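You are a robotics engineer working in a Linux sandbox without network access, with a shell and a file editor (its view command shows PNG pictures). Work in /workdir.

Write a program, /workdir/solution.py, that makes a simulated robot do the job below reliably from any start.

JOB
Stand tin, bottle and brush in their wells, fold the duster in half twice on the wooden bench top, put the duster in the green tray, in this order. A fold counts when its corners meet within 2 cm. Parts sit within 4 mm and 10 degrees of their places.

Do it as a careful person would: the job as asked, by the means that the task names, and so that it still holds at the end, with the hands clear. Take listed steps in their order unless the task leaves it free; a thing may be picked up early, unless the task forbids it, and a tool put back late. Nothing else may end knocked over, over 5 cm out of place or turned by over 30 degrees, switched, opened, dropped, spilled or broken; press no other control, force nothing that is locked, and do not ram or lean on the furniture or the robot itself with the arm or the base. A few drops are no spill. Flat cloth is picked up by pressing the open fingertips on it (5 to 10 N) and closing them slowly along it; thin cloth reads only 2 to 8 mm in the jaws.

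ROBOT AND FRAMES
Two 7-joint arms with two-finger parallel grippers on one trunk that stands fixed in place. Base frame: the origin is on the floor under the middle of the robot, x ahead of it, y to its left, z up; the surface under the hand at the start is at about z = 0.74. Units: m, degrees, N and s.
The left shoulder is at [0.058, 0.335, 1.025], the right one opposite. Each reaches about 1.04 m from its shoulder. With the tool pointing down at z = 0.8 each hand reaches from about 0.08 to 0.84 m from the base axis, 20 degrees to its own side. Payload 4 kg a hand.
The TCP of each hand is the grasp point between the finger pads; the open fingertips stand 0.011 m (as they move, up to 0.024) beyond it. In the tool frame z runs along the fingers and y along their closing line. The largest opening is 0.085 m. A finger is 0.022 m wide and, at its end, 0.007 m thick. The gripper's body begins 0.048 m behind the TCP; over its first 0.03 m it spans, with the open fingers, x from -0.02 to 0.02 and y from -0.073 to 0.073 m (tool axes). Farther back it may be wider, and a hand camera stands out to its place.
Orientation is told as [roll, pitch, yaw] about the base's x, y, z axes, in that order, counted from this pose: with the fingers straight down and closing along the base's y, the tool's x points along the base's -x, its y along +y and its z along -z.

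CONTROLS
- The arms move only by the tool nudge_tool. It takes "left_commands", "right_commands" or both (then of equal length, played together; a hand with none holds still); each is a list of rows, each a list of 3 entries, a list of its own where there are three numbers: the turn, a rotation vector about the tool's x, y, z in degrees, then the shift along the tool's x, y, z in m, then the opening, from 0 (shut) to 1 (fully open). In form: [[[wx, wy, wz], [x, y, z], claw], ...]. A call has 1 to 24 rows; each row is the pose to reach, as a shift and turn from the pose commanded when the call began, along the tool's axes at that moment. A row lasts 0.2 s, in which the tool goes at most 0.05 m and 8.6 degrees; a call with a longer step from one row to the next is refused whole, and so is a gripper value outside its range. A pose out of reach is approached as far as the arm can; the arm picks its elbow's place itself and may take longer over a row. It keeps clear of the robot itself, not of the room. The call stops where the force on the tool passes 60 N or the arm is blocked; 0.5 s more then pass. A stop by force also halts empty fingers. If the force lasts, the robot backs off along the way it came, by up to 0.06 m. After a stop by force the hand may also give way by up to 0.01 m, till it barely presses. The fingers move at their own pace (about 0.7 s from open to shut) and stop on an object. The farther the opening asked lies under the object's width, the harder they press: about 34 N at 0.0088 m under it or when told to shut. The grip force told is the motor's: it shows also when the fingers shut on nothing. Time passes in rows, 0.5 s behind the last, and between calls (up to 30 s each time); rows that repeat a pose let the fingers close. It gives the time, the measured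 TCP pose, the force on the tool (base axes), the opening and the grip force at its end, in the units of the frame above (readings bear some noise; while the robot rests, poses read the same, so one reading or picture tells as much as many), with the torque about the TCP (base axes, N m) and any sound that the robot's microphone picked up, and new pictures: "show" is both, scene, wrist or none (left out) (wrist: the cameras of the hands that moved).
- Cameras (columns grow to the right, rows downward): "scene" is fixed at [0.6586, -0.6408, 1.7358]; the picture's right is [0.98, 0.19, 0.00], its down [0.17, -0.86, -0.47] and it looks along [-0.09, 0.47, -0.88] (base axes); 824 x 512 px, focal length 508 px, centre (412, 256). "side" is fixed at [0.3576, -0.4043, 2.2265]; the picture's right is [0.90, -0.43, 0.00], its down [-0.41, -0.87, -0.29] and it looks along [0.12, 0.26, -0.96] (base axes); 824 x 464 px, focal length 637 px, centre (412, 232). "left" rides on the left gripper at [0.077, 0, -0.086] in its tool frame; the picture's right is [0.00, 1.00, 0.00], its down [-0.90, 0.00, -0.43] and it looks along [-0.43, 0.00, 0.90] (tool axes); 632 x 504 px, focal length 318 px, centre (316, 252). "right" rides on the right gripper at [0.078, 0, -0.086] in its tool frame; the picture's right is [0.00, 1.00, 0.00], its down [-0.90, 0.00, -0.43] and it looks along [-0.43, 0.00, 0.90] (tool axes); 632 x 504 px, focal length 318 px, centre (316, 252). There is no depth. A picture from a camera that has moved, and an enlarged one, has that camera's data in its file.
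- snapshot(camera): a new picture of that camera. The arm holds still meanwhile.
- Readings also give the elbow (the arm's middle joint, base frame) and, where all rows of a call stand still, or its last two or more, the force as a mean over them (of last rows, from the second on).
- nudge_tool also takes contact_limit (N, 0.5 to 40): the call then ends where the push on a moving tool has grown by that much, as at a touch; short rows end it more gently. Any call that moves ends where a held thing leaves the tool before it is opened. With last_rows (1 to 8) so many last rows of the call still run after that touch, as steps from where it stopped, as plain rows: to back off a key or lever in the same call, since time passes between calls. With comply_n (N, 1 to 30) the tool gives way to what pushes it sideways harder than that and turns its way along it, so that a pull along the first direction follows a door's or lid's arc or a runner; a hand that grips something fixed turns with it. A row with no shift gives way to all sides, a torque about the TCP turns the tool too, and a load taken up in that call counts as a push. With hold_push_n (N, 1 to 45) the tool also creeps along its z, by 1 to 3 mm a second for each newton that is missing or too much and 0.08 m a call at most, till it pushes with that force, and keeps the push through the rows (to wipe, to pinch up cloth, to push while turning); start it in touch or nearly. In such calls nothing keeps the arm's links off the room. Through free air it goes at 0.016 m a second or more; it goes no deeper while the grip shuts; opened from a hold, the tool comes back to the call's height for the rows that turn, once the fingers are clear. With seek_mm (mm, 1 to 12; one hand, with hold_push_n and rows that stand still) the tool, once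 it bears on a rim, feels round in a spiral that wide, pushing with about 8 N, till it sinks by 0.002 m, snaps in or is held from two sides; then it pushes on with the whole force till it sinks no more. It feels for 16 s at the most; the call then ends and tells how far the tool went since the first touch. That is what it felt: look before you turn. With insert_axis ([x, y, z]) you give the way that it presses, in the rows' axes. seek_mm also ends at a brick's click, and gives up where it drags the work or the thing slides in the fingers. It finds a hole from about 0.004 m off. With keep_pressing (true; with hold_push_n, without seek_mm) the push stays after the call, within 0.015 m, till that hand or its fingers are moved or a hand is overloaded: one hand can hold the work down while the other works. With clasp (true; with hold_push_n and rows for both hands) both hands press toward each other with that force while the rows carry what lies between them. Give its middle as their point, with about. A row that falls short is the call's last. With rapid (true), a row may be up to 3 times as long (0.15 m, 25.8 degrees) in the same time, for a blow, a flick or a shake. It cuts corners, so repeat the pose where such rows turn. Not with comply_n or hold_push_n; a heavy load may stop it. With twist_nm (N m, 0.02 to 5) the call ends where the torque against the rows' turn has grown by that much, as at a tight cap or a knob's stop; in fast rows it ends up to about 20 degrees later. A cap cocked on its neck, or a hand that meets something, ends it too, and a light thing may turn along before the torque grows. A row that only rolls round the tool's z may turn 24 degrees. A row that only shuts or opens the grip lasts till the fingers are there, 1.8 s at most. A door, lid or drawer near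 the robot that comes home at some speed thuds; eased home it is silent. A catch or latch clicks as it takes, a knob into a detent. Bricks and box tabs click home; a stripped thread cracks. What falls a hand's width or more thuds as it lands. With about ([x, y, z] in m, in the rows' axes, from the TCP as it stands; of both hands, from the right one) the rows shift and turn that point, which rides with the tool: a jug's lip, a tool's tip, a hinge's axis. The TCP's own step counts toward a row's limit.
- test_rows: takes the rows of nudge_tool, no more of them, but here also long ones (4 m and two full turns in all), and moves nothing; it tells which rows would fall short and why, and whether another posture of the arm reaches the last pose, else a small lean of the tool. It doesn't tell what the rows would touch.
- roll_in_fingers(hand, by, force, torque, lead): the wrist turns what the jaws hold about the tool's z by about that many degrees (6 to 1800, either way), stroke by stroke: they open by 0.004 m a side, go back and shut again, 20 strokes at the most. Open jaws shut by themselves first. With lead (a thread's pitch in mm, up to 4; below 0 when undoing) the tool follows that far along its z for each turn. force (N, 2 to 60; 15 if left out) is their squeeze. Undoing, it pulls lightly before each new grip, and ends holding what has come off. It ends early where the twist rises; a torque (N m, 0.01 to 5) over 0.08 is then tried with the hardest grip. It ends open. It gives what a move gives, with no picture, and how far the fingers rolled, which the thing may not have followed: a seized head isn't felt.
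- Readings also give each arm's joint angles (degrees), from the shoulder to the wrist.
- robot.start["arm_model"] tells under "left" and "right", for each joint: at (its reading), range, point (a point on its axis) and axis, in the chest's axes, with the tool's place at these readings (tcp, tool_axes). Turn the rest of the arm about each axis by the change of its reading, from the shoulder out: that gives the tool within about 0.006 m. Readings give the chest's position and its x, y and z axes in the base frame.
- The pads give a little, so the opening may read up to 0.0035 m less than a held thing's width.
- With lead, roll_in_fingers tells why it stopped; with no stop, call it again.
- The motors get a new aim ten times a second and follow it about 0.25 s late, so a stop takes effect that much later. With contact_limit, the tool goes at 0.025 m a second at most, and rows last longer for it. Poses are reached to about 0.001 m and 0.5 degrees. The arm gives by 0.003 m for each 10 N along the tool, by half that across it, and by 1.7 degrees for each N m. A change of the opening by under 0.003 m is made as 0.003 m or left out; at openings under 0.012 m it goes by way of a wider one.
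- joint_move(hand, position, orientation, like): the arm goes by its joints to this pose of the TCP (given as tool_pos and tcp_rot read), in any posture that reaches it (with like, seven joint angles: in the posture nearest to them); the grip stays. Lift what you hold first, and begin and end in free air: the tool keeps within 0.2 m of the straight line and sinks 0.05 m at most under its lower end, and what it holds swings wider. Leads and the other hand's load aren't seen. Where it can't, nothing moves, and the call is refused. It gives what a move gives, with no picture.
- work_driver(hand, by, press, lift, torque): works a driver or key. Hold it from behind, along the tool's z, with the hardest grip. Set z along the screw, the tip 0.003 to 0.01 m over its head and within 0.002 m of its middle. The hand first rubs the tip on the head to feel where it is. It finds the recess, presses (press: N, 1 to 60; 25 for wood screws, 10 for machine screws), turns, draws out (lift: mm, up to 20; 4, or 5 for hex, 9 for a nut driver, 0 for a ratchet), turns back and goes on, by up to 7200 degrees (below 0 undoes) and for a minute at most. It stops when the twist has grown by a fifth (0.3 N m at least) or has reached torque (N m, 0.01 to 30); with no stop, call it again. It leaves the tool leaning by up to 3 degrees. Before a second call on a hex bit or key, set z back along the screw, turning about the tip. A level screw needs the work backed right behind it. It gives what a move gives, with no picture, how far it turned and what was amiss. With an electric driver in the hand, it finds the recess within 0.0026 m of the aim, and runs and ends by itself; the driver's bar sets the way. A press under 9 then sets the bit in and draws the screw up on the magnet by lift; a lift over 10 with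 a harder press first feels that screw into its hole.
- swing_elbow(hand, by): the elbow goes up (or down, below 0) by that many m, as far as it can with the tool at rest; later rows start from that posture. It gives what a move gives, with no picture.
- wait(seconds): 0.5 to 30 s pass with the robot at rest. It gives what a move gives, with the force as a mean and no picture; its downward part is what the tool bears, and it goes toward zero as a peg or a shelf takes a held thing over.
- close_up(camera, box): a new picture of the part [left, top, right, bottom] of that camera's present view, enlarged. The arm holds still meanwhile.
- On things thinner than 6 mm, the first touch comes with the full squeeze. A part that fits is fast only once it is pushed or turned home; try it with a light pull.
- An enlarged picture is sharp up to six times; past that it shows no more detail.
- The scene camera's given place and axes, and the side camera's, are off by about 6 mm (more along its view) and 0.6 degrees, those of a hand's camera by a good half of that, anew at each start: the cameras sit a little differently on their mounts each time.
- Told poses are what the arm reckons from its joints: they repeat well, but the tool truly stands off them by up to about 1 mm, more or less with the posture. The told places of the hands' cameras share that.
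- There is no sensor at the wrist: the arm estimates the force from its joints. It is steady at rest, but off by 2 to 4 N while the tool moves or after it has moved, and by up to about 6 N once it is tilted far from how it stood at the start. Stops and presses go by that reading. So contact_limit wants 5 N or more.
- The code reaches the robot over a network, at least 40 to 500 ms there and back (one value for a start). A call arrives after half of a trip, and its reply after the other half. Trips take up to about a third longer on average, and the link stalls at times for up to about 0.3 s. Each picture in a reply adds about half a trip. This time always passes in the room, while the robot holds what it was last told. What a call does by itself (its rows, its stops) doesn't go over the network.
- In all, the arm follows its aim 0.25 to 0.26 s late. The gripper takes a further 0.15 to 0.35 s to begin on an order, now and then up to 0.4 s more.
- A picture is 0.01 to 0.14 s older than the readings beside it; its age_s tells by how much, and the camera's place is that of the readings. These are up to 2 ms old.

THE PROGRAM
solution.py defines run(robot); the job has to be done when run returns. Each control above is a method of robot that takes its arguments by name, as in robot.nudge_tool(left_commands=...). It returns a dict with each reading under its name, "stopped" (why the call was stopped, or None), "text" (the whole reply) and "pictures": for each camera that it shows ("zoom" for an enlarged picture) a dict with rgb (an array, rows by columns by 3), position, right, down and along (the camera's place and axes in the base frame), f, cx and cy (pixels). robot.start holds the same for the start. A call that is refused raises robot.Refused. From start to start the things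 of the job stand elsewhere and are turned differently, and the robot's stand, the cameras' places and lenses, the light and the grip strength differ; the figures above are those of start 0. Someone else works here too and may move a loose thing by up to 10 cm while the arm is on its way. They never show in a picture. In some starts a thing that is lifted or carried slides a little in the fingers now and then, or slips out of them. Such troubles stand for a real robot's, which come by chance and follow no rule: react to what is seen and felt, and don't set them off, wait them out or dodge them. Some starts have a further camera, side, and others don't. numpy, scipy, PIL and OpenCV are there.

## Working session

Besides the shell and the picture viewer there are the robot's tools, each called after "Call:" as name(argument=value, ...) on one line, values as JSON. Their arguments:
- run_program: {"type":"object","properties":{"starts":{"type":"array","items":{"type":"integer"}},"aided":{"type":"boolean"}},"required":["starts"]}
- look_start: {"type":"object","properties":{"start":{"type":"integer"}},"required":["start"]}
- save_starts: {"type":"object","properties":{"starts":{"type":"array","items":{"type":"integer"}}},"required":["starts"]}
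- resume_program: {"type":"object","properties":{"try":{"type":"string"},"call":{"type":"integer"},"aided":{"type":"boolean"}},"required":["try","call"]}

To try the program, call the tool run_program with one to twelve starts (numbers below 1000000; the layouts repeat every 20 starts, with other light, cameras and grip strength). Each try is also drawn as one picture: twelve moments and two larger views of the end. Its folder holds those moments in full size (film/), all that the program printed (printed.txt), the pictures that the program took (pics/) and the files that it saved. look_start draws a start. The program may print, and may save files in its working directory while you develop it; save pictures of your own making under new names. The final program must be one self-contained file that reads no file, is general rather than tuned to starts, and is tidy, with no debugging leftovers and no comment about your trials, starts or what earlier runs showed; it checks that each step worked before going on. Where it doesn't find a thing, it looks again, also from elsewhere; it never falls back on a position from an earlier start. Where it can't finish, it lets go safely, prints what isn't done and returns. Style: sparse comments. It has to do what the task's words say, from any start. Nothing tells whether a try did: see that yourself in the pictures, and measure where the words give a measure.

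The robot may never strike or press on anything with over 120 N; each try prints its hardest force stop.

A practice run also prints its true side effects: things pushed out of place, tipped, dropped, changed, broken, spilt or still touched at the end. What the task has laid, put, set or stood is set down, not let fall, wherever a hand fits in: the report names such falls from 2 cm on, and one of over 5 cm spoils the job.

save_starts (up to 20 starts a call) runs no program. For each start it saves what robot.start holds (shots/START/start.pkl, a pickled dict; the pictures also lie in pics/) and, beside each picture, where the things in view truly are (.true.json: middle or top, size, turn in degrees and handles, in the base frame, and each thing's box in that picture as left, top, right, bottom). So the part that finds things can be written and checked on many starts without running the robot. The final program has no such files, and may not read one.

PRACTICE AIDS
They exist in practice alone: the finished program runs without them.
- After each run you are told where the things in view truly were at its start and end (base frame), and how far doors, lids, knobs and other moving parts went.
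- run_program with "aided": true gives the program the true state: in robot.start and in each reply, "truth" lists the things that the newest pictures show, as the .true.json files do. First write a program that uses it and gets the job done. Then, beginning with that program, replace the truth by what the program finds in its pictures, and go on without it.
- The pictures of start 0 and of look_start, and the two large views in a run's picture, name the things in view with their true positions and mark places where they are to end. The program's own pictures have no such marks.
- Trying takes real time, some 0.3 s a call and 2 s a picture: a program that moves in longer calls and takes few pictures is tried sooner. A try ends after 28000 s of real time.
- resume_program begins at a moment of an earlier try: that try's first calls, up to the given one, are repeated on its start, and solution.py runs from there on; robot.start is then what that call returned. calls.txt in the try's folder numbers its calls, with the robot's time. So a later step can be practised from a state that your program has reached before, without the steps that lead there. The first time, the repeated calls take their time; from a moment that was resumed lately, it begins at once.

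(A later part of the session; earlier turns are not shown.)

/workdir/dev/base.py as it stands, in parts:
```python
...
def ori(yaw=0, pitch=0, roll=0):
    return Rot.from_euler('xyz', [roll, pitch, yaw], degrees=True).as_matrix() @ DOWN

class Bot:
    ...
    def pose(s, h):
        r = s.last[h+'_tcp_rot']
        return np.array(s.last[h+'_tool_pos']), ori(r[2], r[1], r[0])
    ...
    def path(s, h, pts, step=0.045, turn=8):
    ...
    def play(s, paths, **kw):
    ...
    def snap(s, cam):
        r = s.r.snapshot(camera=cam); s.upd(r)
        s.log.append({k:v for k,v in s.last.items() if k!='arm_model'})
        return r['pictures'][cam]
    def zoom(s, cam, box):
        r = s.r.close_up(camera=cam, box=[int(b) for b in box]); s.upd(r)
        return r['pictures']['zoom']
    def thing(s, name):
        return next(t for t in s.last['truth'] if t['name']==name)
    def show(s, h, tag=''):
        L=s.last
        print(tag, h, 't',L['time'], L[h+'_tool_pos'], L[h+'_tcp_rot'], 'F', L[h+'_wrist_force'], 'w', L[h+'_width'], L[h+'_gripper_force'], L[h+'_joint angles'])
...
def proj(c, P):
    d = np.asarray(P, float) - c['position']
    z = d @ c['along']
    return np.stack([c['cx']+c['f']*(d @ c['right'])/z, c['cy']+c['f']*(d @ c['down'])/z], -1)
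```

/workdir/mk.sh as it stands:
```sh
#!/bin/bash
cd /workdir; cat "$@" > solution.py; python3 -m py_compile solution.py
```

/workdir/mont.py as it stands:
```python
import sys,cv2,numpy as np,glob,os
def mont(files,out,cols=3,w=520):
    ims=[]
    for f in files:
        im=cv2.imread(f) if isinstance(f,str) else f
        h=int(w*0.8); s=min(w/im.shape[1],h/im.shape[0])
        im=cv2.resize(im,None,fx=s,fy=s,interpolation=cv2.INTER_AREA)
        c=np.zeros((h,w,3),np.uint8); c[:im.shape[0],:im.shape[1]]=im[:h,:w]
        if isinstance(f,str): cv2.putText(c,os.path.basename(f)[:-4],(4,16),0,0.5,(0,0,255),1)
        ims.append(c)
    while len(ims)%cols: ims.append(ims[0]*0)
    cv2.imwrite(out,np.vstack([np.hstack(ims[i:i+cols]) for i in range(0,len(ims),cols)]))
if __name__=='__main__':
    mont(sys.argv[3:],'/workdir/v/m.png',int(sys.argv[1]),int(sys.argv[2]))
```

Call:
run_program(starts=[0], aided=true)

```text
start 0: the program ran to its end; ended at 21 s after 15 calls; force stops 0; side effects: duster is still touched; picture: runs/003_start0/film.png
truly, at the start (base frame, m): green tray middle [0.648, -0.282, 0.752], turned 2.0 degrees; polish tin middle [0.59, 0.267, 0.758], turned 67.0 degrees; oil bottle middle [0.762, 0.12, 0.789], turned -82.0 degrees; track brush middle [0.734, 0.186, 0.783], turned 8.0 degrees; duster middle [0.59, 0.01, 0.742], its own corners [[0.415, 0.15, 0.741], [0.448, -0.161, 0.741], [0.765, -0.126, 0.742], [0.729, 0.17, 0.741]], 98% lying open; wooden bench top top [0.612, -0.075, 0.74], turned 90.0 degrees; green tray top [0.608, -0.283, 0.744], turned 2.0 degrees; guide block middle [0.595, 0.405, 0.751], turned -90.0 degrees; guide block middle [0.665, 0.405, 0.751], turned -90.0 degrees; sash stile middle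 [0.665, 0.48, 0.8], turned -180.0 degrees; sash roller middle [0.57, 0.49, 0.758], turned -90.0 degrees; roller carton middle [0.475, -0.56, 0.75], turned 0.0 degrees; rivet carton middle [0.61, -0.56, 0.748], turned 0.0 degrees
truly, at the end (base frame, m): green tray middle [0.648, -0.282, 0.752], turned 2.0 degrees; polish tin middle [0.59, 0.267, 0.758], turned 67.0 degrees; oil bottle middle [0.762, 0.12, 0.789], turned -82.0 degrees; track brush middle [0.734, 0.186, 0.783], turned 8.0 degrees; duster middle [0.577, 0.013, 0.767], its own corners [[0.406, 0.138, 0.741], [0.45, -0.084, 0.847], [0.697, -0.142, 0.741], [0.717, 0.169, 0.741]], 80% lying open; wooden bench top top [0.612, -0.075, 0.74], turned 90.0 degrees; green tray top [0.608, -0.283, 0.744], turned 2.0 degrees; guide block middle [0.595, 0.405, 0.751], turned -90.0 degrees; guide block middle [0.665, 0.405, 0.751], turned -90.0 degrees; sash stile middle [0.665, 0.48, 0.8], turned -180.0 degrees; sash roller middle [0.57, 0.49, 0.758], turned -90.0 degrees
 right t 1.9 [0.4738, -0.1231, 0.8001] [-0.1, 0.1, 0.1] F [-0.1, 1.5, 0.3] w 0.0429 0.0 [-6.9, 54.5, -57.4, 100.4, 54.2, 57.7, 108.1]
STOP stopped in row 10 (right hand): the force on the tool changed by as much as was asked; the commanded pose now lies on the row's line, as far along as the tool got
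 right t 4.6 [0.474, -0.1217, 0.7638] [-0.1, 0.1, 0.1] F [0.4, 0.7, 1.5] w 0.0432 0.2 [-5.2, 57.5, -54.0, 101.4, 57.8, 53.8, 105.6]
 right t 6.3 [0.4741, -0.1218, 0.7634] [-0.1, 0.1, 0.1] F [-1.0, 1.4, 6.7] w 0.0432 0.7 [-5.2, 57.5, -53.9, 101.4, 57.8, 53.7, 105.6]
right_gripper_force: 0.7
right_joint angles: [-5.2, 57.5, -53.9, 101.4, 57.8, 53.7, 105.6]
right_elbow: [0.4099, -0.37, 1.2549]
right joints allow a turn about the tool's z of: [360.0, -80.0]
chest position: [0.0, 0.0002, 1.0248]
chest axes: [[1.0, 0.0, 0.0001], [0.0, 1.0, 0.0], [-0.0001, 0.0, 1.0]]
 right t 16.6 [0.4753, -0.1229, 0.7658] [-0.2, -0.1, -0.1] F [0.8, -1.3, 6.9] w 0.0023 15.3 [-5.2, 57.2, -53.9, 101.3, 57.6, 53.9, 105.6]
right_gripper_force: 15.3
right_joint angles: [-5.2, 57.2, -53.9, 101.3, 57.6, 53.9, 105.6]
right_elbow: [0.409, -0.37, 1.2571]
right joints allow a turn about the tool's z of: [360.0, -80.0]
chest position: [0.0, 0.0002, 1.0248]
chest axes: [[1.0, 0.0, 0.0001], [0.0, 1.0, 0.0], [-0.0001, 0.0, 1.0]]
 right t 18.3 [0.4742, -0.1184, 0.8023] [-0.1, 0.0, 0.0] F [-1.2, -0.4, -0.2] w 0.0023 15.8 [-6.1, 54.1, -57.0, 99.8, 53.5, 57.7, 108.1]
 right t 20.2 [0.4758, -0.072, 0.8868] [0.0, 0.0, -0.1] F [-1.5, 0.4, 0.5] w 0.0023 15.3 [-1.8, 49.0, -61.6, 90.1, 45.4, 68.9, 111.2]
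{'name': 'duster', 'centre': [0.577, 0.013, 0.767], 'corners': [[0.406, 0.138, 0.741], [0.45, -0.084, 0.848], [0.697, -0.142, 0.742], [0.717, 0.169, 0.741]], 'top_z': 0.878, 'own_corners': [[0.406, 0.138, 0.741], [0.45, -0.084, 0.848], [0.697, -0.142, 0.742], [0.717, 0.169, 0.741]], 'lies_open': 0.8}
```

View /workdir/v/o.png

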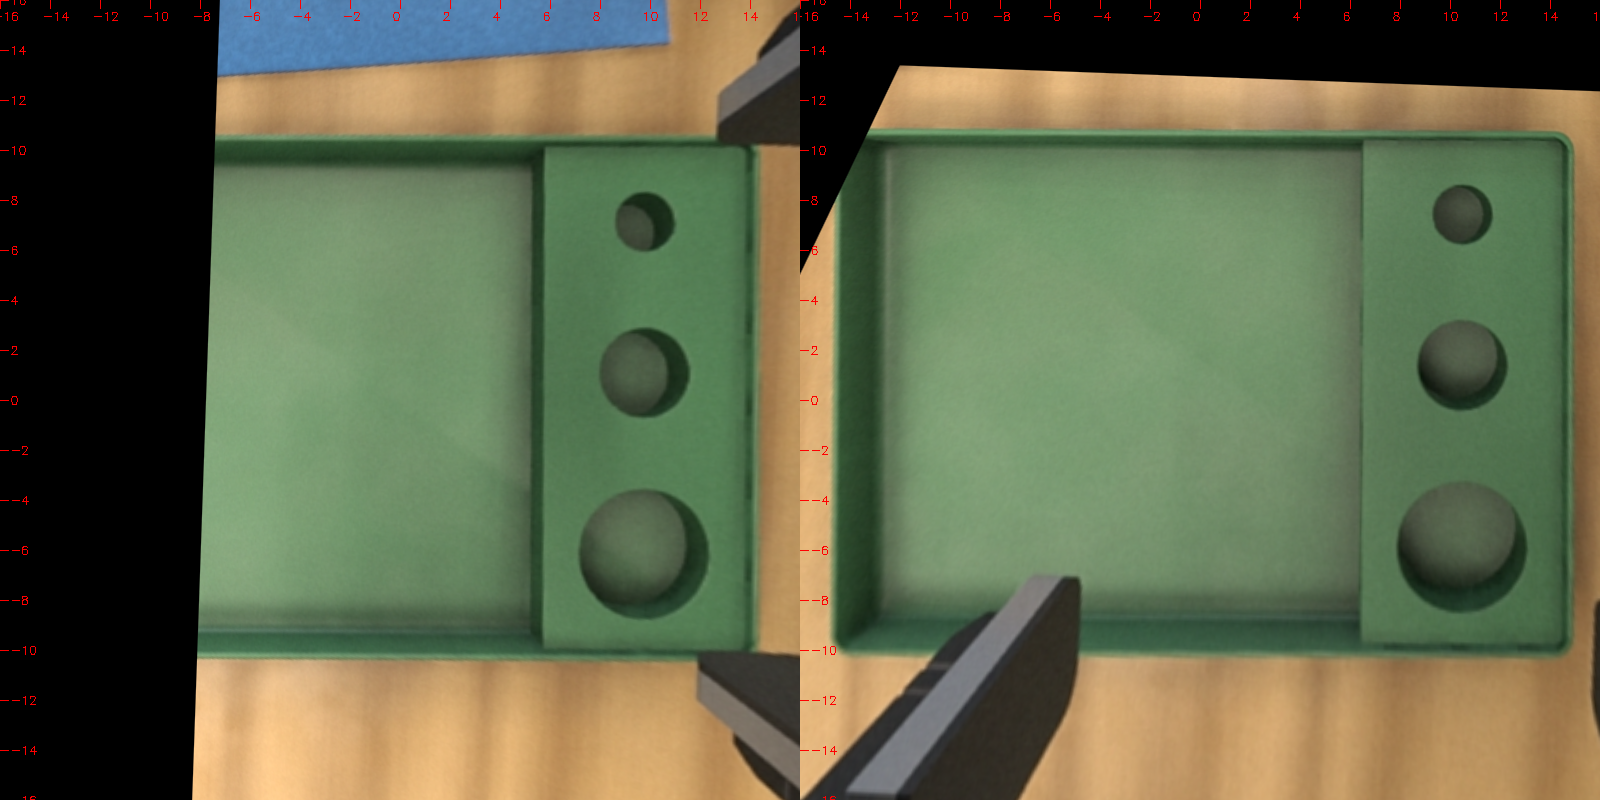

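```bash
cd /workdir; P=runs/003_start0/pics; python3 mont.py 3 520 $(ls $P/*.png | grep -v 000_)
```

```text
(no output)
```

View /workdir/v/m.png

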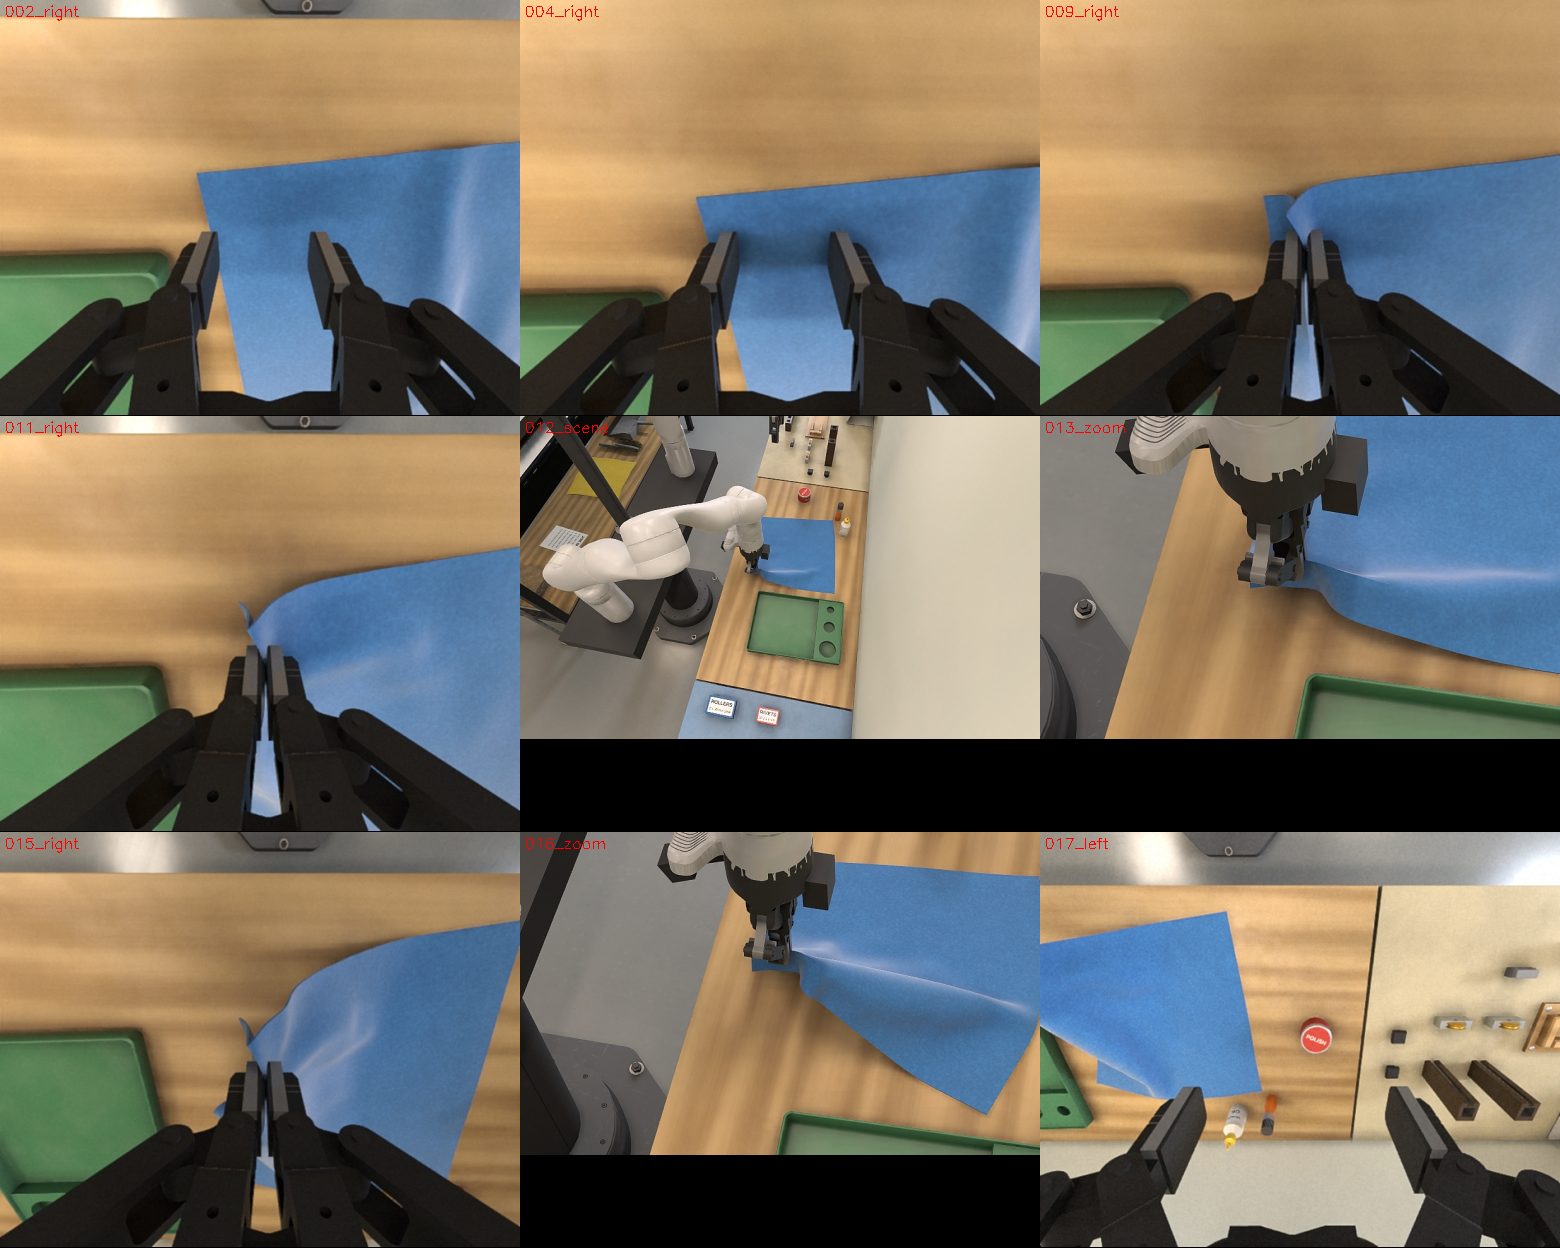

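```bash
cd /workdir; cat >> dev/base.py <<'E'

def variant():
    import os,re
    return int(re.search(r'start(\d+)', os.getcwd()).group(1))
def unit(v):
    v=np.asarray(v,float); return v/np.linalg.norm(v)
def scene_zoom(b, P, half=0.25):
    c=b.r.start['pictures'].get('scene') or b.snap('scene')
    u,v=proj(c,P); k=c['f']*half/np.linalg.norm(np.asarray(P)-c['position'])
    H,W=c['rgb'].shape[:2]
    b.zoom('scene',[max(0,u-k),max(0,v-k*.7),min(W,u+k),min(H,v+k*.7)])
def turn(axis, deg):
    return Rot.from_rotvec(unit(axis)*deg, degrees=True).as_matrix()
E
cat > dev/e3.py <<'E'
def run(robot):
    import time
    b = Bot(robot); k = variant()//20
    w, out, tilt = [(0.035,0.008,0),(0.035,0.008,45),(0.04,-0.008,0),(0.04,-0.008,45)][k%4]
    C = np.array(b.thing('duster')['own_corners']); C[:,2]=0.74
    Z=np.array([0,0,1.])
    src={'left':C[3],'right':C[2]}; dst={'left':C[0],'right':C[1]}
    side=unit(C[3]-C[2]); d=unit(C[0]+C[1]-C[2]-C[3])
    ins={'left':-side*0.02,'right':side*0.02}
    yaw=np.degrees(np.arctan2(-d[1],-d[0]))
    R={'left':ori(yaw+90),'right':ori(yaw-90)}
    H=('left','right')
    P={h:src[h]+ins[h]+d*(out+w/2) for h in H}
    b.play({h:b.path(h,[(P[h]+Z*0.14,R[h],w/0.085),(P[h]+Z*0.03,)]) for h in H})
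    for h in H: b.show(h)
    b.play({h:b.path(h,[(P[h]+Z*0.025,None,None,4)]) for h in H}, hold_push_n=7)
    for h in H: b.show(h)
    b.snap('right')
    def closing(h):
        p,r=b.pose(h); n=10
        return [(p+d*w/2*min(1,i/n),r,w/0.085*max(0,1-i/n)) for i in range(1,n+4)]
    b.play({h:closing(h) for h in H}, hold_push_n=7)
    for h in H: b.show(h)
    b.snap('right'); print(b.thing('duster'))
    s=out+w
    E={h:dst[h]+ins[h]-d*s for h in H}
    ax=np.cross(Z,d)
    def arc(h,ts):
        p0=A[h]; pts=[]
        for t in ts:
            p=p0+(E[h]+Z*0.032-p0)*(1-np.cos(np.pi*t))/2+Z*0.085*np.sin(np.pi*t)
            pts.append((p,turn(ax,tilt*t)@R[h],0))
        return pts
    A={h:b.pose(h)[0] for h in H}
    b.play({h:arc(h,np.linspace(0,1,25)[1:]) for h in H})
    for h in H: b.show(h)
    b.snap('right'); b.snap('left'); print(b.thing('duster')); scene_zoom(b,(C[0]+C[1])/2,0.22)
    b.play({h:b.path(h,[(None,None,0.3)]) for h in H})
    b.snap('right'); print(b.thing('duster'))
    b.play({h:b.path(h,[(b.pose(h)[0]+Z*0.03+d*0.04,),(b.pose(h)[0]+Z*0.16+d*0.04,R[h],1)],step=0.02) for h in H})
    b.snap('right'); b.snap('left'); print(b.thing('duster')); scene_zoom(b,(C[0]+C[1])/2,0.22)
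E
./mk.sh dev/base.py dev/e3.py
```

```text
(no output)
```

Call:
run_program(starts=[12,32,52,72], aided=true)

```text
start 12: the program ran to its end; ended at 20 s after 15 calls; force stops 0; side effects: none; picture: runs/004_start12/film.png
truly, at the start (base frame, m): green tray middle [0.578, -0.259, 0.752], turned -11.0 degrees; polish tin middle [0.668, 0.288, 0.758], turned -98.0 degrees; oil bottle middle [0.441, 0.335, 0.789], turned 40.0 degrees; track brush middle [0.632, 0.363, 0.783], turned 88.0 degrees; duster middle [0.549, 0.067, 0.742], its own corners [[0.375, 0.207, 0.741], [0.407, -0.104, 0.741], [0.724, -0.07, 0.742], [0.689, 0.227, 0.741]], 98% lying open; wooden bench top top [0.562, -0.025, 0.74], turned 90.0 degrees; green tray top [0.539, -0.251, 0.744], turned -11.0 degrees; guide block middle [0.545, 0.455, 0.751], turned -90.0 degrees; guide block middle [0.615, 0.455, 0.751], turned -90.0 degrees; sash stile middle [0.615, 0.53, 0.8], turned -180.0 degrees; sash roller middle [0.52, 0.54, 0.758], turned -90.0 degrees; sash stile middle [0.615, 0.615, 0.8], turned -180.0 degrees; dust seal middle [0.44, 0.625, 0.752], turned -90.0 degrees; sash roller middle [0.52, 0.625, 0.758], turned -90.0 degrees
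truly, at the end (base frame, m): green tray middle [0.578, -0.259, 0.752], turned -11.0 degrees; polish tin middle [0.668, 0.288, 0.758], turned -98.0 degrees; oil bottle middle [0.441, 0.335, 0.789], turned 40.0 degrees; track brush middle [0.632, 0.363, 0.783], turned 88.0 degrees; duster middle [0.472, 0.052, 0.744], its own corners [[0.389, 0.208, 0.741], [0.409, -0.11, 0.741], [0.456, -0.102, 0.745], [0.441, 0.203, 0.744]], 47% lying open; wooden bench top top [0.562, -0.025, 0.74], turned 90.0 degrees; green tray top [0.539, -0.251, 0.744], turned -11.0 degrees; guide block middle [0.545, 0.455, 0.751], turned -90.0 degrees; guide block middle [0.615, 0.455, 0.751], turned -90.0 degrees; sash roller middle [0.52, 0.54, 0.758], turned -90.0 degrees; sash stile middle [0.615, 0.53, 0.8], turned -180.0 degrees
 left t 3.6 [0.6659, 0.2039, 0.7703] [-0.1, 0.1, 94.9] F [0.9, -0.3, 0.4] w 0.0351 0.1 [-2.2, 61.8, -31.7, 64.7, 31.8, 61.5, 54.6]
 right t 3.6 [0.696, -0.052, 0.7698] [-0.1, -0.3, -85.0] F [-0.3, 0.3, -0.2] w 0.0357 0.0 [20.8, 70.1, -10.4, 37.2, 10.4, 73.4, 67.6]
 left t 5.1 [0.6666, 0.2049, 0.7642] [-0.2, 0.2, 94.9] F [-0.8, -0.5, 10.8] w 0.036 1.1 [-2.3, 62.3, -31.5, 64.9, 31.9, 60.7, 54.6]
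 right t 5.1 [0.6971, -0.052, 0.7645] [0.1, -0.1, -85.0] F [-1.4, 0.1, 8.7] w 0.036 0.6 [20.7, 70.7, -10.4, 37.1, 10.4, 72.9, 67.7]
 left t 8.4 [0.6497, 0.2039, 0.7656] [-0.2, 0.1, 95.0] F [3.3, -0.1, 6.9] w 0.0021 12.8 [-2.6, 60.3, -31.3, 69.5, 32.0, 58.3, 52.8]
 right t 8.4 [0.6818, -0.0533, 0.7657] [0.6, 0.1, -84.9] F [2.3, 0.5, 7.2] w 0.0015 15.5 [20.5, 67.1, -10.6, 45.2, 10.6, 67.8, 66.5]
{'name': 'duster', 'centre': [0.553, 0.064, 0.742], 'corners': [[0.381, 0.205, 0.741], [0.421, -0.111, 0.741], [0.692, -0.074, 0.741], [0.663, 0.223, 0.741]], 'top_z': 0.755, 'own_corners': [[0.381, 0.205, 0.741], [0.421, -0.111, 0.741], [0.692, -0.074, 0.741], [0.663, 0.223, 0.741]], 'lies_open': 0.9}
 left t 14.0 [0.4188, 0.1903, 0.7706] [0.1, 0.3, 94.5] F [1.3, -2.1, 5.6] w 0.0021 12.5 [1.7, 40.1, -27.3, 117.3, 35.0, 30.5, 31.3]
 right t 14.0 [0.445, -0.0799, 0.7693] [-0.7, 0.0, -85.3] F [1.6, 1.0, 1.2] w 0.0015 15.3 [25.3, 43.0, -11.1, 102.6, 12.3, 36.2, 51.2]
{'name': 'duster', 'centre': [0.47, 0.054, 0.743], 'corners': [[0.384, 0.208, 0.741], [0.41, -0.11, 0.741], [0.553, -0.097, 0.741], [0.526, 0.216, 0.741]], 'top_z': 0.758, 'own_corners': [[0.384, 0.208, 0.741], [0.41, -0.11, 0.741], [0.458, -0.099, 0.743], [0.436, 0.207, 0.744]], 'lies_open': 0.47}
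{'name': 'duster', 'centre': [0.472, 0.052, 0.744], 'corners': [[0.389, 0.208, 0.741], [0.41, -0.11, 0.741], [0.551, -0.1, 0.741], [0.53, 0.213, 0.741]], 'top_z': 0.759, 'own_corners': [[0.389, 0.208, 0.741], [0.41, -0.11, 0.741], [0.463, -0.098, 0.743], [0.441, 0.203, 0.744]], 'lies_open': 0.47}
{'name': 'duster', 'centre': [0.472, 0.052, 0.744], 'corners': [[0.389, 0.208, 0.741], [0.409, -0.11, 0.741], [0.551, -0.1, 0.741], [0.53, 0.213, 0.741]], 'top_z': 0.762, 'own_corners': [[0.389, 0.208, 0.741], [0.409, -0.11, 0.741], [0.456, -0.102, 0.745], [0.441, 0.203, 0.744]], 'lies_open': 0.47}

start 32: the program ran to its end; ended at 20 s after 15 calls; force stops 0; side effects: none; picture: runs/004_start32/film.png
truly, at the start (base frame, m): green tray middle [0.578, -0.258, 0.752], turned -11.0 degrees; polish tin middle [0.668, 0.288, 0.758], turned -98.0 degrees; oil bottle middle [0.441, 0.335, 0.789], turned 40.0 degrees; track brush middle [0.632, 0.363, 0.783], turned 88.0 degrees; duster middle [0.549, 0.067, 0.742], its own corners [[0.375, 0.207, 0.741], [0.407, -0.104, 0.741], [0.724, -0.069, 0.742], [0.689, 0.227, 0.741]], 98% lying open; wooden bench top top [0.562, -0.025, 0.74], turned 90.0 degrees; green tray top [0.539, -0.251, 0.744], turned -11.0 degrees; guide block middle [0.545, 0.455, 0.751], turned -90.0 degrees; guide block middle [0.615, 0.455, 0.751], turned -90.0 degrees; sash stile middle [0.615, 0.53, 0.8], turned -180.0 degrees; rivet carton middle [0.56, -0.51, 0.748], turned 0.0 degrees; roller carton middle [0.425, -0.51, 0.75], turned 0.0 degrees; sash roller middle [0.52, 0.54, 0.758], turned -90.0 degrees
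truly, at the end (base frame, m): green tray middle [0.578, -0.258, 0.752], turned -11.0 degrees; polish tin middle [0.668, 0.288, 0.758], turned -98.0 degrees; oil bottle middle [0.441, 0.335, 0.789], turned 40.0 degrees; track brush middle [0.632, 0.363, 0.783], turned 88.0 degrees; duster middle [0.482, 0.054, 0.743], its own corners [[0.385, 0.208, 0.741], [0.421, -0.109, 0.741], [0.464, -0.096, 0.776], [0.449, 0.199, 0.745]], 50% lying open; wooden bench top top [0.562, -0.025, 0.74], turned 90.0 degrees; green tray top [0.539, -0.251, 0.744], turned -11.0 degrees; guide block middle [0.545, 0.455, 0.751], turned -90.0 degrees; guide block middle [0.615, 0.455, 0.751], turned -90.0 degrees; sash roller middle [0.52, 0.54, 0.758], turned -90.0 degrees; sash stile middle [0.615, 0.53, 0.8], turned -180.0 degrees; roller carton middle [0.425, -0.51, 0.75], turned 0.0 degrees; dust seal middle [0.44, 0.625, 0.752], turned -90.0 degrees; rivet carton middle [0.56, -0.51, 0.748], turned 0.0 degrees
 left t 3.8 [0.6652, 0.2043, 0.7695] [0.1, 0.1, 94.8] F [-2.2, -1.3, -0.4] w 0.0353 0.0 [2.0, 59.7, -21.3, 65.0, 21.3, 58.9, 60.7]
 right t 3.8 [0.6957, -0.0516, 0.769] [0.1, 0.0, -85.0] F [-2.4, -0.7, -0.9] w 0.0356 0.0 [17.3, 71.3, -23.8, 37.4, 23.5, 74.1, 62.9]
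 left t 5.2 [0.667, 0.2043, 0.7646] [-0.1, 0.2, 94.7] F [-4.2, -0.6, 8.4] w 0.0356 0.8 [2.0, 60.3, -21.2, 64.8, 21.4, 58.4, 60.8]
 right t 5.2 [0.6973, -0.0508, 0.7643] [0.2, 0.1, -85.0] F [-3.6, -1.8, 7.2] w 0.036 1.0 [17.3, 72.0, -23.8, 36.9, 23.5, 73.9, 63.1]
 left t 8.6 [0.6522, 0.2029, 0.7659] [-0.4, 0.1, 94.7] F [0.6, -0.9, 6.8] w 0.002 14.7 [2.1, 58.3, -21.0, 69.2, 21.7, 55.8, 59.4]
 right t 8.6 [0.6827, -0.0515, 0.7655] [0.5, -0.1, -85.2] F [0.6, -0.5, 7.3] w 0.0016 11.4 [16.8, 69.1, -23.6, 43.8, 23.7, 70.1, 60.8]
{'name': 'duster', 'centre': [0.553, 0.065, 0.742], 'corners': [[0.382, 0.207, 0.741], [0.421, -0.109, 0.741], [0.695, -0.071, 0.741], [0.666, 0.223, 0.741]], 'top_z': 0.757, 'own_corners': [[0.382, 0.207, 0.741], [0.421, -0.109, 0.741], [0.695, -0.071, 0.741], [0.666, 0.223, 0.741]], 'lies_open': 0.9}
 left t 16.5 [0.4264, 0.1902, 0.7984] [-39.0, 0.0, 95.4] F [-0.3, -1.9, -0.9] w 0.0016 13.9 [-3.5, 85.2, -86.1, 145.0, 113.0, 116.1, -52.6]
 right t 16.5 [0.4482, -0.0817, 0.7893] [40.7, 0.0, -84.9] F [-1.7, -1.1, -3.4] w 0.0016 11.2 [91.3, 58.4, 60.0, 136.6, 32.0, -28.6, 1.4]
{'name': 'duster', 'centre': [0.483, 0.054, 0.747], 'corners': [[0.385, 0.208, 0.741], [0.421, -0.109, 0.741], [0.573, -0.086, 0.75], [0.543, 0.215, 0.741]], 'top_z': 0.781, 'own_corners': [[0.385, 0.208, 0.741], [0.421, -0.109, 0.741], [0.477, -0.096, 0.776], [0.455, 0.201, 0.752]], 'lies_open': 0.49}
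{'name': 'duster', 'centre': [0.482, 0.054, 0.744], 'corners': [[0.385, 0.208, 0.741], [0.421, -0.109, 0.741], [0.575, -0.086, 0.748], [0.542, 0.215, 0.742]], 'top_z': 0.784, 'own_corners': [[0.385, 0.208, 0.741], [0.421, -0.109, 0.741], [0.488, -0.089, 0.784], [0.449, 0.199, 0.745]], 'lies_open': 0.5}
{'name': 'duster', 'centre': [0.482, 0.054, 0.743], 'corners': [[0.385, 0.208, 0.741], [0.421, -0.109, 0.741], [0.578, -0.085, 0.741], [0.542, 0.215, 0.742]], 'top_z': 0.776, 'own_corners': [[0.385, 0.208, 0.741], [0.421, -0.109, 0.741], [0.463, -0.096, 0.776], [0.449, 0.199, 0.745]], 'lies_open': 0.5}

start 52: the program ran to its end; ended at 22 s after 15 calls; force stops 0; side effects: none; picture: runs/004_start52/film.png
truly, at the start (base frame, m): green tray middle [0.578, -0.258, 0.752], turned -11.0 degrees; polish tin middle [0.668, 0.288, 0.758], turned -98.0 degrees; oil bottle middle [0.441, 0.335, 0.789], turned 40.0 degrees; track brush middle [0.632, 0.363, 0.783], turned 88.0 degrees; duster middle [0.549, 0.067, 0.742], its own corners [[0.375, 0.207, 0.741], [0.407, -0.104, 0.741], [0.724, -0.069, 0.742], [0.689, 0.227, 0.741]], 98% lying open; wooden bench top top [0.562, -0.025, 0.74], turned 90.0 degrees; green tray top [0.539, -0.251, 0.744], turned -11.0 degrees; guide block middle [0.545, 0.455, 0.751], turned -90.0 degrees; guide block middle [0.615, 0.455, 0.751], turned -90.0 degrees; sash stile middle [0.615, 0.53, 0.8], turned -180.0 degrees; sash roller middle [0.52, 0.54, 0.758], turned -90.0 degrees; sash stile middle [0.615, 0.615, 0.8], turned -180.0 degrees
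truly, at the end (base frame, m): green tray middle [0.578, -0.258, 0.752], turned -11.0 degrees; polish tin middle [0.668, 0.288, 0.758], turned -98.0 degrees; oil bottle middle [0.441, 0.335, 0.789], turned 40.0 degrees; track brush middle [0.632, 0.363, 0.783], turned 88.0 degrees; duster middle [0.467, 0.058, 0.743], its own corners [[0.375, 0.208, 0.741], [0.412, -0.108, 0.741], [0.448, -0.102, 0.748], [0.418, 0.211, 0.747]], 48% lying open; wooden bench top top [0.562, -0.025, 0.74], turned 90.0 degrees; green tray top [0.539, -0.251, 0.744], turned -11.0 degrees; guide block middle [0.545, 0.455, 0.751], turned -90.0 degrees; guide block middle [0.615, 0.455, 0.751], turned -90.0 degrees; sash roller middle [0.52, 0.54, 0.758], turned -90.0 degrees; sash stile middle [0.615, 0.53, 0.8], turned -180.0 degrees
 left t 3.9 [0.6793, 0.2057, 0.7699] [-0.2, -0.1, 95.0] F [-0.3, 1.6, -1.2] w 0.04 0.1 [-0.3, 62.5, -27.8, 61.0, 28.0, 62.4, 57.8]
 right t 3.9 [0.7097, -0.0506, 0.7695] [0.0, 0.1, -85.1] F [0.4, 0.6, -0.2] w 0.04 0.0 [19.5, 73.4, -16.5, 30.5, 16.1, 77.2, 67.0]
 left t 5.5 [0.6803, 0.206, 0.7629] [-0.2, -0.1, 95.0] F [-2.4, 1.1, 8.9] w 0.0408 1.8 [-0.2, 63.2, -27.6, 60.8, 28.1, 61.9, 57.9]
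 right t 5.5 [0.7103, -0.0501, 0.7634] [0.1, 0.1, -85.0] F [0.4, -1.5, 10.4] w 0.0408 2.6 [19.6, 74.1, -16.4, 30.2, 16.1, 76.8, 67.0]
 left t 9.2 [0.6629, 0.2047, 0.7648] [-0.5, -0.1, 95.0] F [2.7, -0.2, 6.5] w 0.0029 4.5 [-0.6, 60.8, -27.4, 66.3, 28.3, 58.8, 55.9]
 right t 9.2 [0.6917, -0.0505, 0.765] [0.6, 0.2, -85.2] F [1.8, 1.4, 6.8] w 0.0029 10.2 [18.9, 69.5, -16.5, 40.7, 16.4, 70.7, 64.6]
{'name': 'duster', 'centre': [0.551, 0.067, 0.742], 'corners': [[0.377, 0.208, 0.741], [0.412, -0.108, 0.741], [0.695, -0.07, 0.741], [0.663, 0.224, 0.754]], 'top_z': 0.756, 'own_corners': [[0.377, 0.208, 0.741], [0.412, -0.108, 0.741], [0.695, -0.07, 0.741], [0.663, 0.224, 0.741]], 'lies_open': 0.95}
 left t 15.1 [0.4053, 0.1905, 0.768] [0.5, -0.1, 94.9] F [-0.4, -0.2, -0.4] w 0.0029 5.1 [5.0, 38.9, -23.3, 119.3, 31.2, 28.2, 33.3]
 right t 15.1 [0.4343, -0.0828, 0.7689] [-0.6, -0.4, -84.7] F [-1.2, 1.3, 0.7] w 0.0029 10.2 [22.8, 42.9, -15.8, 104.5, 18.5, 35.9, 45.4]
{'name': 'duster', 'centre': [0.467, 0.058, 0.743], 'corners': [[0.376, 0.208, 0.741], [0.414, -0.108, 0.741], [0.555, -0.091, 0.756], [0.525, 0.221, 0.753]], 'top_z': 0.76, 'own_corners': [[0.376, 0.208, 0.741], [0.414, -0.108, 0.741], [0.437, -0.103, 0.745], [0.405, 0.209, 0.744]], 'lies_open': 0.48}
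{'name': 'duster', 'centre': [0.467, 0.058, 0.743], 'corners': [[0.376, 0.208, 0.741], [0.412, -0.108, 0.741], [0.555, -0.091, 0.756], [0.525, 0.221, 0.753]], 'top_z': 0.759, 'own_corners': [[0.376, 0.208, 0.741], [0.412, -0.108, 0.741], [0.447, -0.102, 0.747], [0.416, 0.211, 0.747]], 'lies_open': 0.47}
{'name': 'duster', 'centre': [0.467, 0.058, 0.743], 'corners': [[0.375, 0.208, 0.741], [0.412, -0.108, 0.741], [0.555, -0.091, 0.756], [0.525, 0.221, 0.753]], 'top_z': 0.759, 'own_corners': [[0.375, 0.208, 0.741], [0.412, -0.108, 0.741], [0.448, -0.102, 0.748], [0.418, 0.211, 0.747]], 'lies_open': 0.48}

start 72: the program ran to its end; ended at 19 s after 15 calls; force stops 0; side effects: none; picture: runs/004_start72/film.png
truly, at the start (base frame, m): green tray middle [0.578, -0.259, 0.752], turned -11.0 degrees; polish tin middle [0.668, 0.288, 0.758], turned -98.0 degrees; oil bottle middle [0.441, 0.335, 0.789], turned 40.0 degrees; track brush middle [0.632, 0.363, 0.783], turned 88.0 degrees; duster middle [0.549, 0.067, 0.742], its own corners [[0.375, 0.207, 0.741], [0.407, -0.104, 0.741], [0.724, -0.07, 0.742], [0.689, 0.227, 0.741]], 98% lying open; wooden bench top top [0.562, -0.025, 0.74], turned 90.0 degrees; green tray top [0.539, -0.251, 0.744], turned -11.0 degrees; guide block middle [0.545, 0.455, 0.751], turned -90.0 degrees; guide block middle [0.615, 0.455, 0.751], turned -90.0 degrees; sash stile middle [0.615, 0.53, 0.8], turned -180.0 degrees; sash roller middle [0.52, 0.54, 0.758], turned -90.0 degrees
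truly, at the end (base frame, m): green tray middle [0.578, -0.259, 0.752], turned -11.0 degrees; polish tin middle [0.668, 0.288, 0.758], turned -98.0 degrees; oil bottle middle [0.441, 0.335, 0.789], turned 40.0 degrees; track brush middle [0.632, 0.363, 0.783], turned 88.0 degrees; duster middle [0.474, 0.059, 0.742], its own corners [[0.376, 0.208, 0.741], [0.41, -0.108, 0.741], [0.464, -0.101, 0.745], [0.439, 0.214, 0.745]], 51% lying open; wooden bench top top [0.562, -0.025, 0.74], turned 90.0 degrees; green tray top [0.539, -0.251, 0.744], turned -11.0 degrees; guide block middle [0.545, 0.455, 0.751], turned -90.0 degrees; guide block middle [0.615, 0.455, 0.751], turned -90.0 degrees; sash roller middle [0.52, 0.54, 0.758], turned -90.0 degrees; sash stile middle [0.615, 0.53, 0.8], turned -180.0 degrees; roller carton middle [0.425, -0.51, 0.75], turned 0.0 degrees; dust seal middle [0.44, 0.625, 0.752], turned -90.0 degrees; sash roller middle [0.52, 0.625, 0.758], turned -90.0 degrees
 left t 3.8 [0.6792, 0.2054, 0.77] [-0.2, 0.0, 94.9] F [0.0, -0.4, -0.2] w 0.0405 0.2 [6.9, 59.7, -10.1, 61.5, 10.2, 59.4, 67.8]
 right t 3.8 [0.7095, -0.051, 0.7695] [0.0, 0.0, -85.0] F [0.1, 0.4, 1.3] w 0.04 0.0 [20.9, 73.0, -10.2, 30.6, 10.0, 76.9, 68.9]
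 left t 5.2 [0.6805, 0.2064, 0.7636] [-0.1, 0.0, 94.9] F [-0.4, 0.1, 10.2] w 0.0407 1.8 [6.8, 60.5, -10.1, 61.2, 10.3, 59.1, 67.9]
 right t 5.2 [0.7095, -0.0516, 0.7637] [-0.1, 0.1, -85.0] F [-1.7, -0.7, 7.4] w 0.0407 1.8 [20.8, 73.5, -10.2, 30.6, 10.0, 76.5, 69.0]
 left t 8.5 [0.6624, 0.2046, 0.7654] [-0.5, 0.2, 94.8] F [2.0, -0.6, 7.4] w 0.0028 11.6 [6.8, 57.9, -10.2, 67.0, 10.5, 55.5, 67.0]
 right t 8.5 [0.6914, -0.0526, 0.7654] [0.2, 0.1, -85.1] F [1.6, -0.3, 5.9] w 0.0028 6.9 [20.6, 69.1, -10.3, 40.5, 10.1, 70.8, 67.3]
{'name': 'duster', 'centre': [0.55, 0.066, 0.742], 'corners': [[0.376, 0.208, 0.741], [0.412, -0.108, 0.741], [0.694, -0.071, 0.741], [0.662, 0.223, 0.756]], 'top_z': 0.756, 'own_corners': [[0.376, 0.208, 0.741], [0.412, -0.108, 0.741], [0.694, -0.071, 0.741], [0.662, 0.222, 0.741]], 'lies_open': 0.95}
 left t 15.2 [0.4225, 0.1901, 0.8074] [-37.3, -0.3, 94.8] F [-0.4, -0.4, 0.0] w 0.0028 11.6 [6.2, 49.1, -51.2, 144.8, 114.8, 68.7, -66.5]
 right t 15.2 [0.4447, -0.0808, 0.7998] [39.1, -0.3, -85.0] F [1.1, -1.2, 1.0] w 0.0028 6.1 [86.2, 49.3, 51.0, 135.6, 18.6, -20.6, 19.7]
{'name': 'duster', 'centre': [0.475, 0.059, 0.748], 'corners': [[0.376, 0.208, 0.741], [0.41, -0.108, 0.741], [0.567, -0.091, 0.741], [0.531, 0.222, 0.741]], 'top_z': 0.8, 'own_corners': [[0.376, 0.208, 0.741], [0.41, -0.108, 0.741], [0.462, -0.098, 0.782], [0.436, 0.209, 0.789]], 'lies_open': 0.51}
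{'name': 'duster', 'centre': [0.474, 0.059, 0.742], 'corners': [[0.376, 0.208, 0.741], [0.41, -0.108, 0.741], [0.567, -0.091, 0.741], [0.531, 0.222, 0.741]], 'top_z': 0.756, 'own_corners': [[0.376, 0.208, 0.741], [0.41, -0.108, 0.741], [0.464, -0.101, 0.745], [0.439, 0.214, 0.745]], 'lies_open': 0.51}
{'name': 'duster', 'centre': [0.474, 0.059, 0.742], 'corners': [[0.376, 0.208, 0.741], [0.41, -0.108, 0.741], [0.567, -0.091, 0.741], [0.531, 0.222, 0.741]], 'top_z': 0.756, 'own_corners': [[0.376, 0.208, 0.741], [0.41, -0.108, 0.741], [0.464, -0.101, 0.745], [0.439, 0.214, 0.745]], 'lies_open': 0.51}
```

```bash
cd /workdir; ls runs
```

```text
002_start0
003_start0
004_start12
004_start32
004_start52
004_start72
```

```bash
cd /workdir; ls runs/004_start12/pics/*.png | xargs -n1 basename | tr '\n' ' '; python3 mont.py 4 400 $(for s in 12 52; do ls runs/004_start$s/pics/*.png | grep -v 000_ | sed -n '2,9p'; done)
```

```text
000_left.png 000_right.png 000_scene.png 000_side.png 004_right.png 006_right.png 009_right.png 010_left.png 011_zoom.png 013_right.png 016_right.png 017_left.png 018_zoom.png 
```

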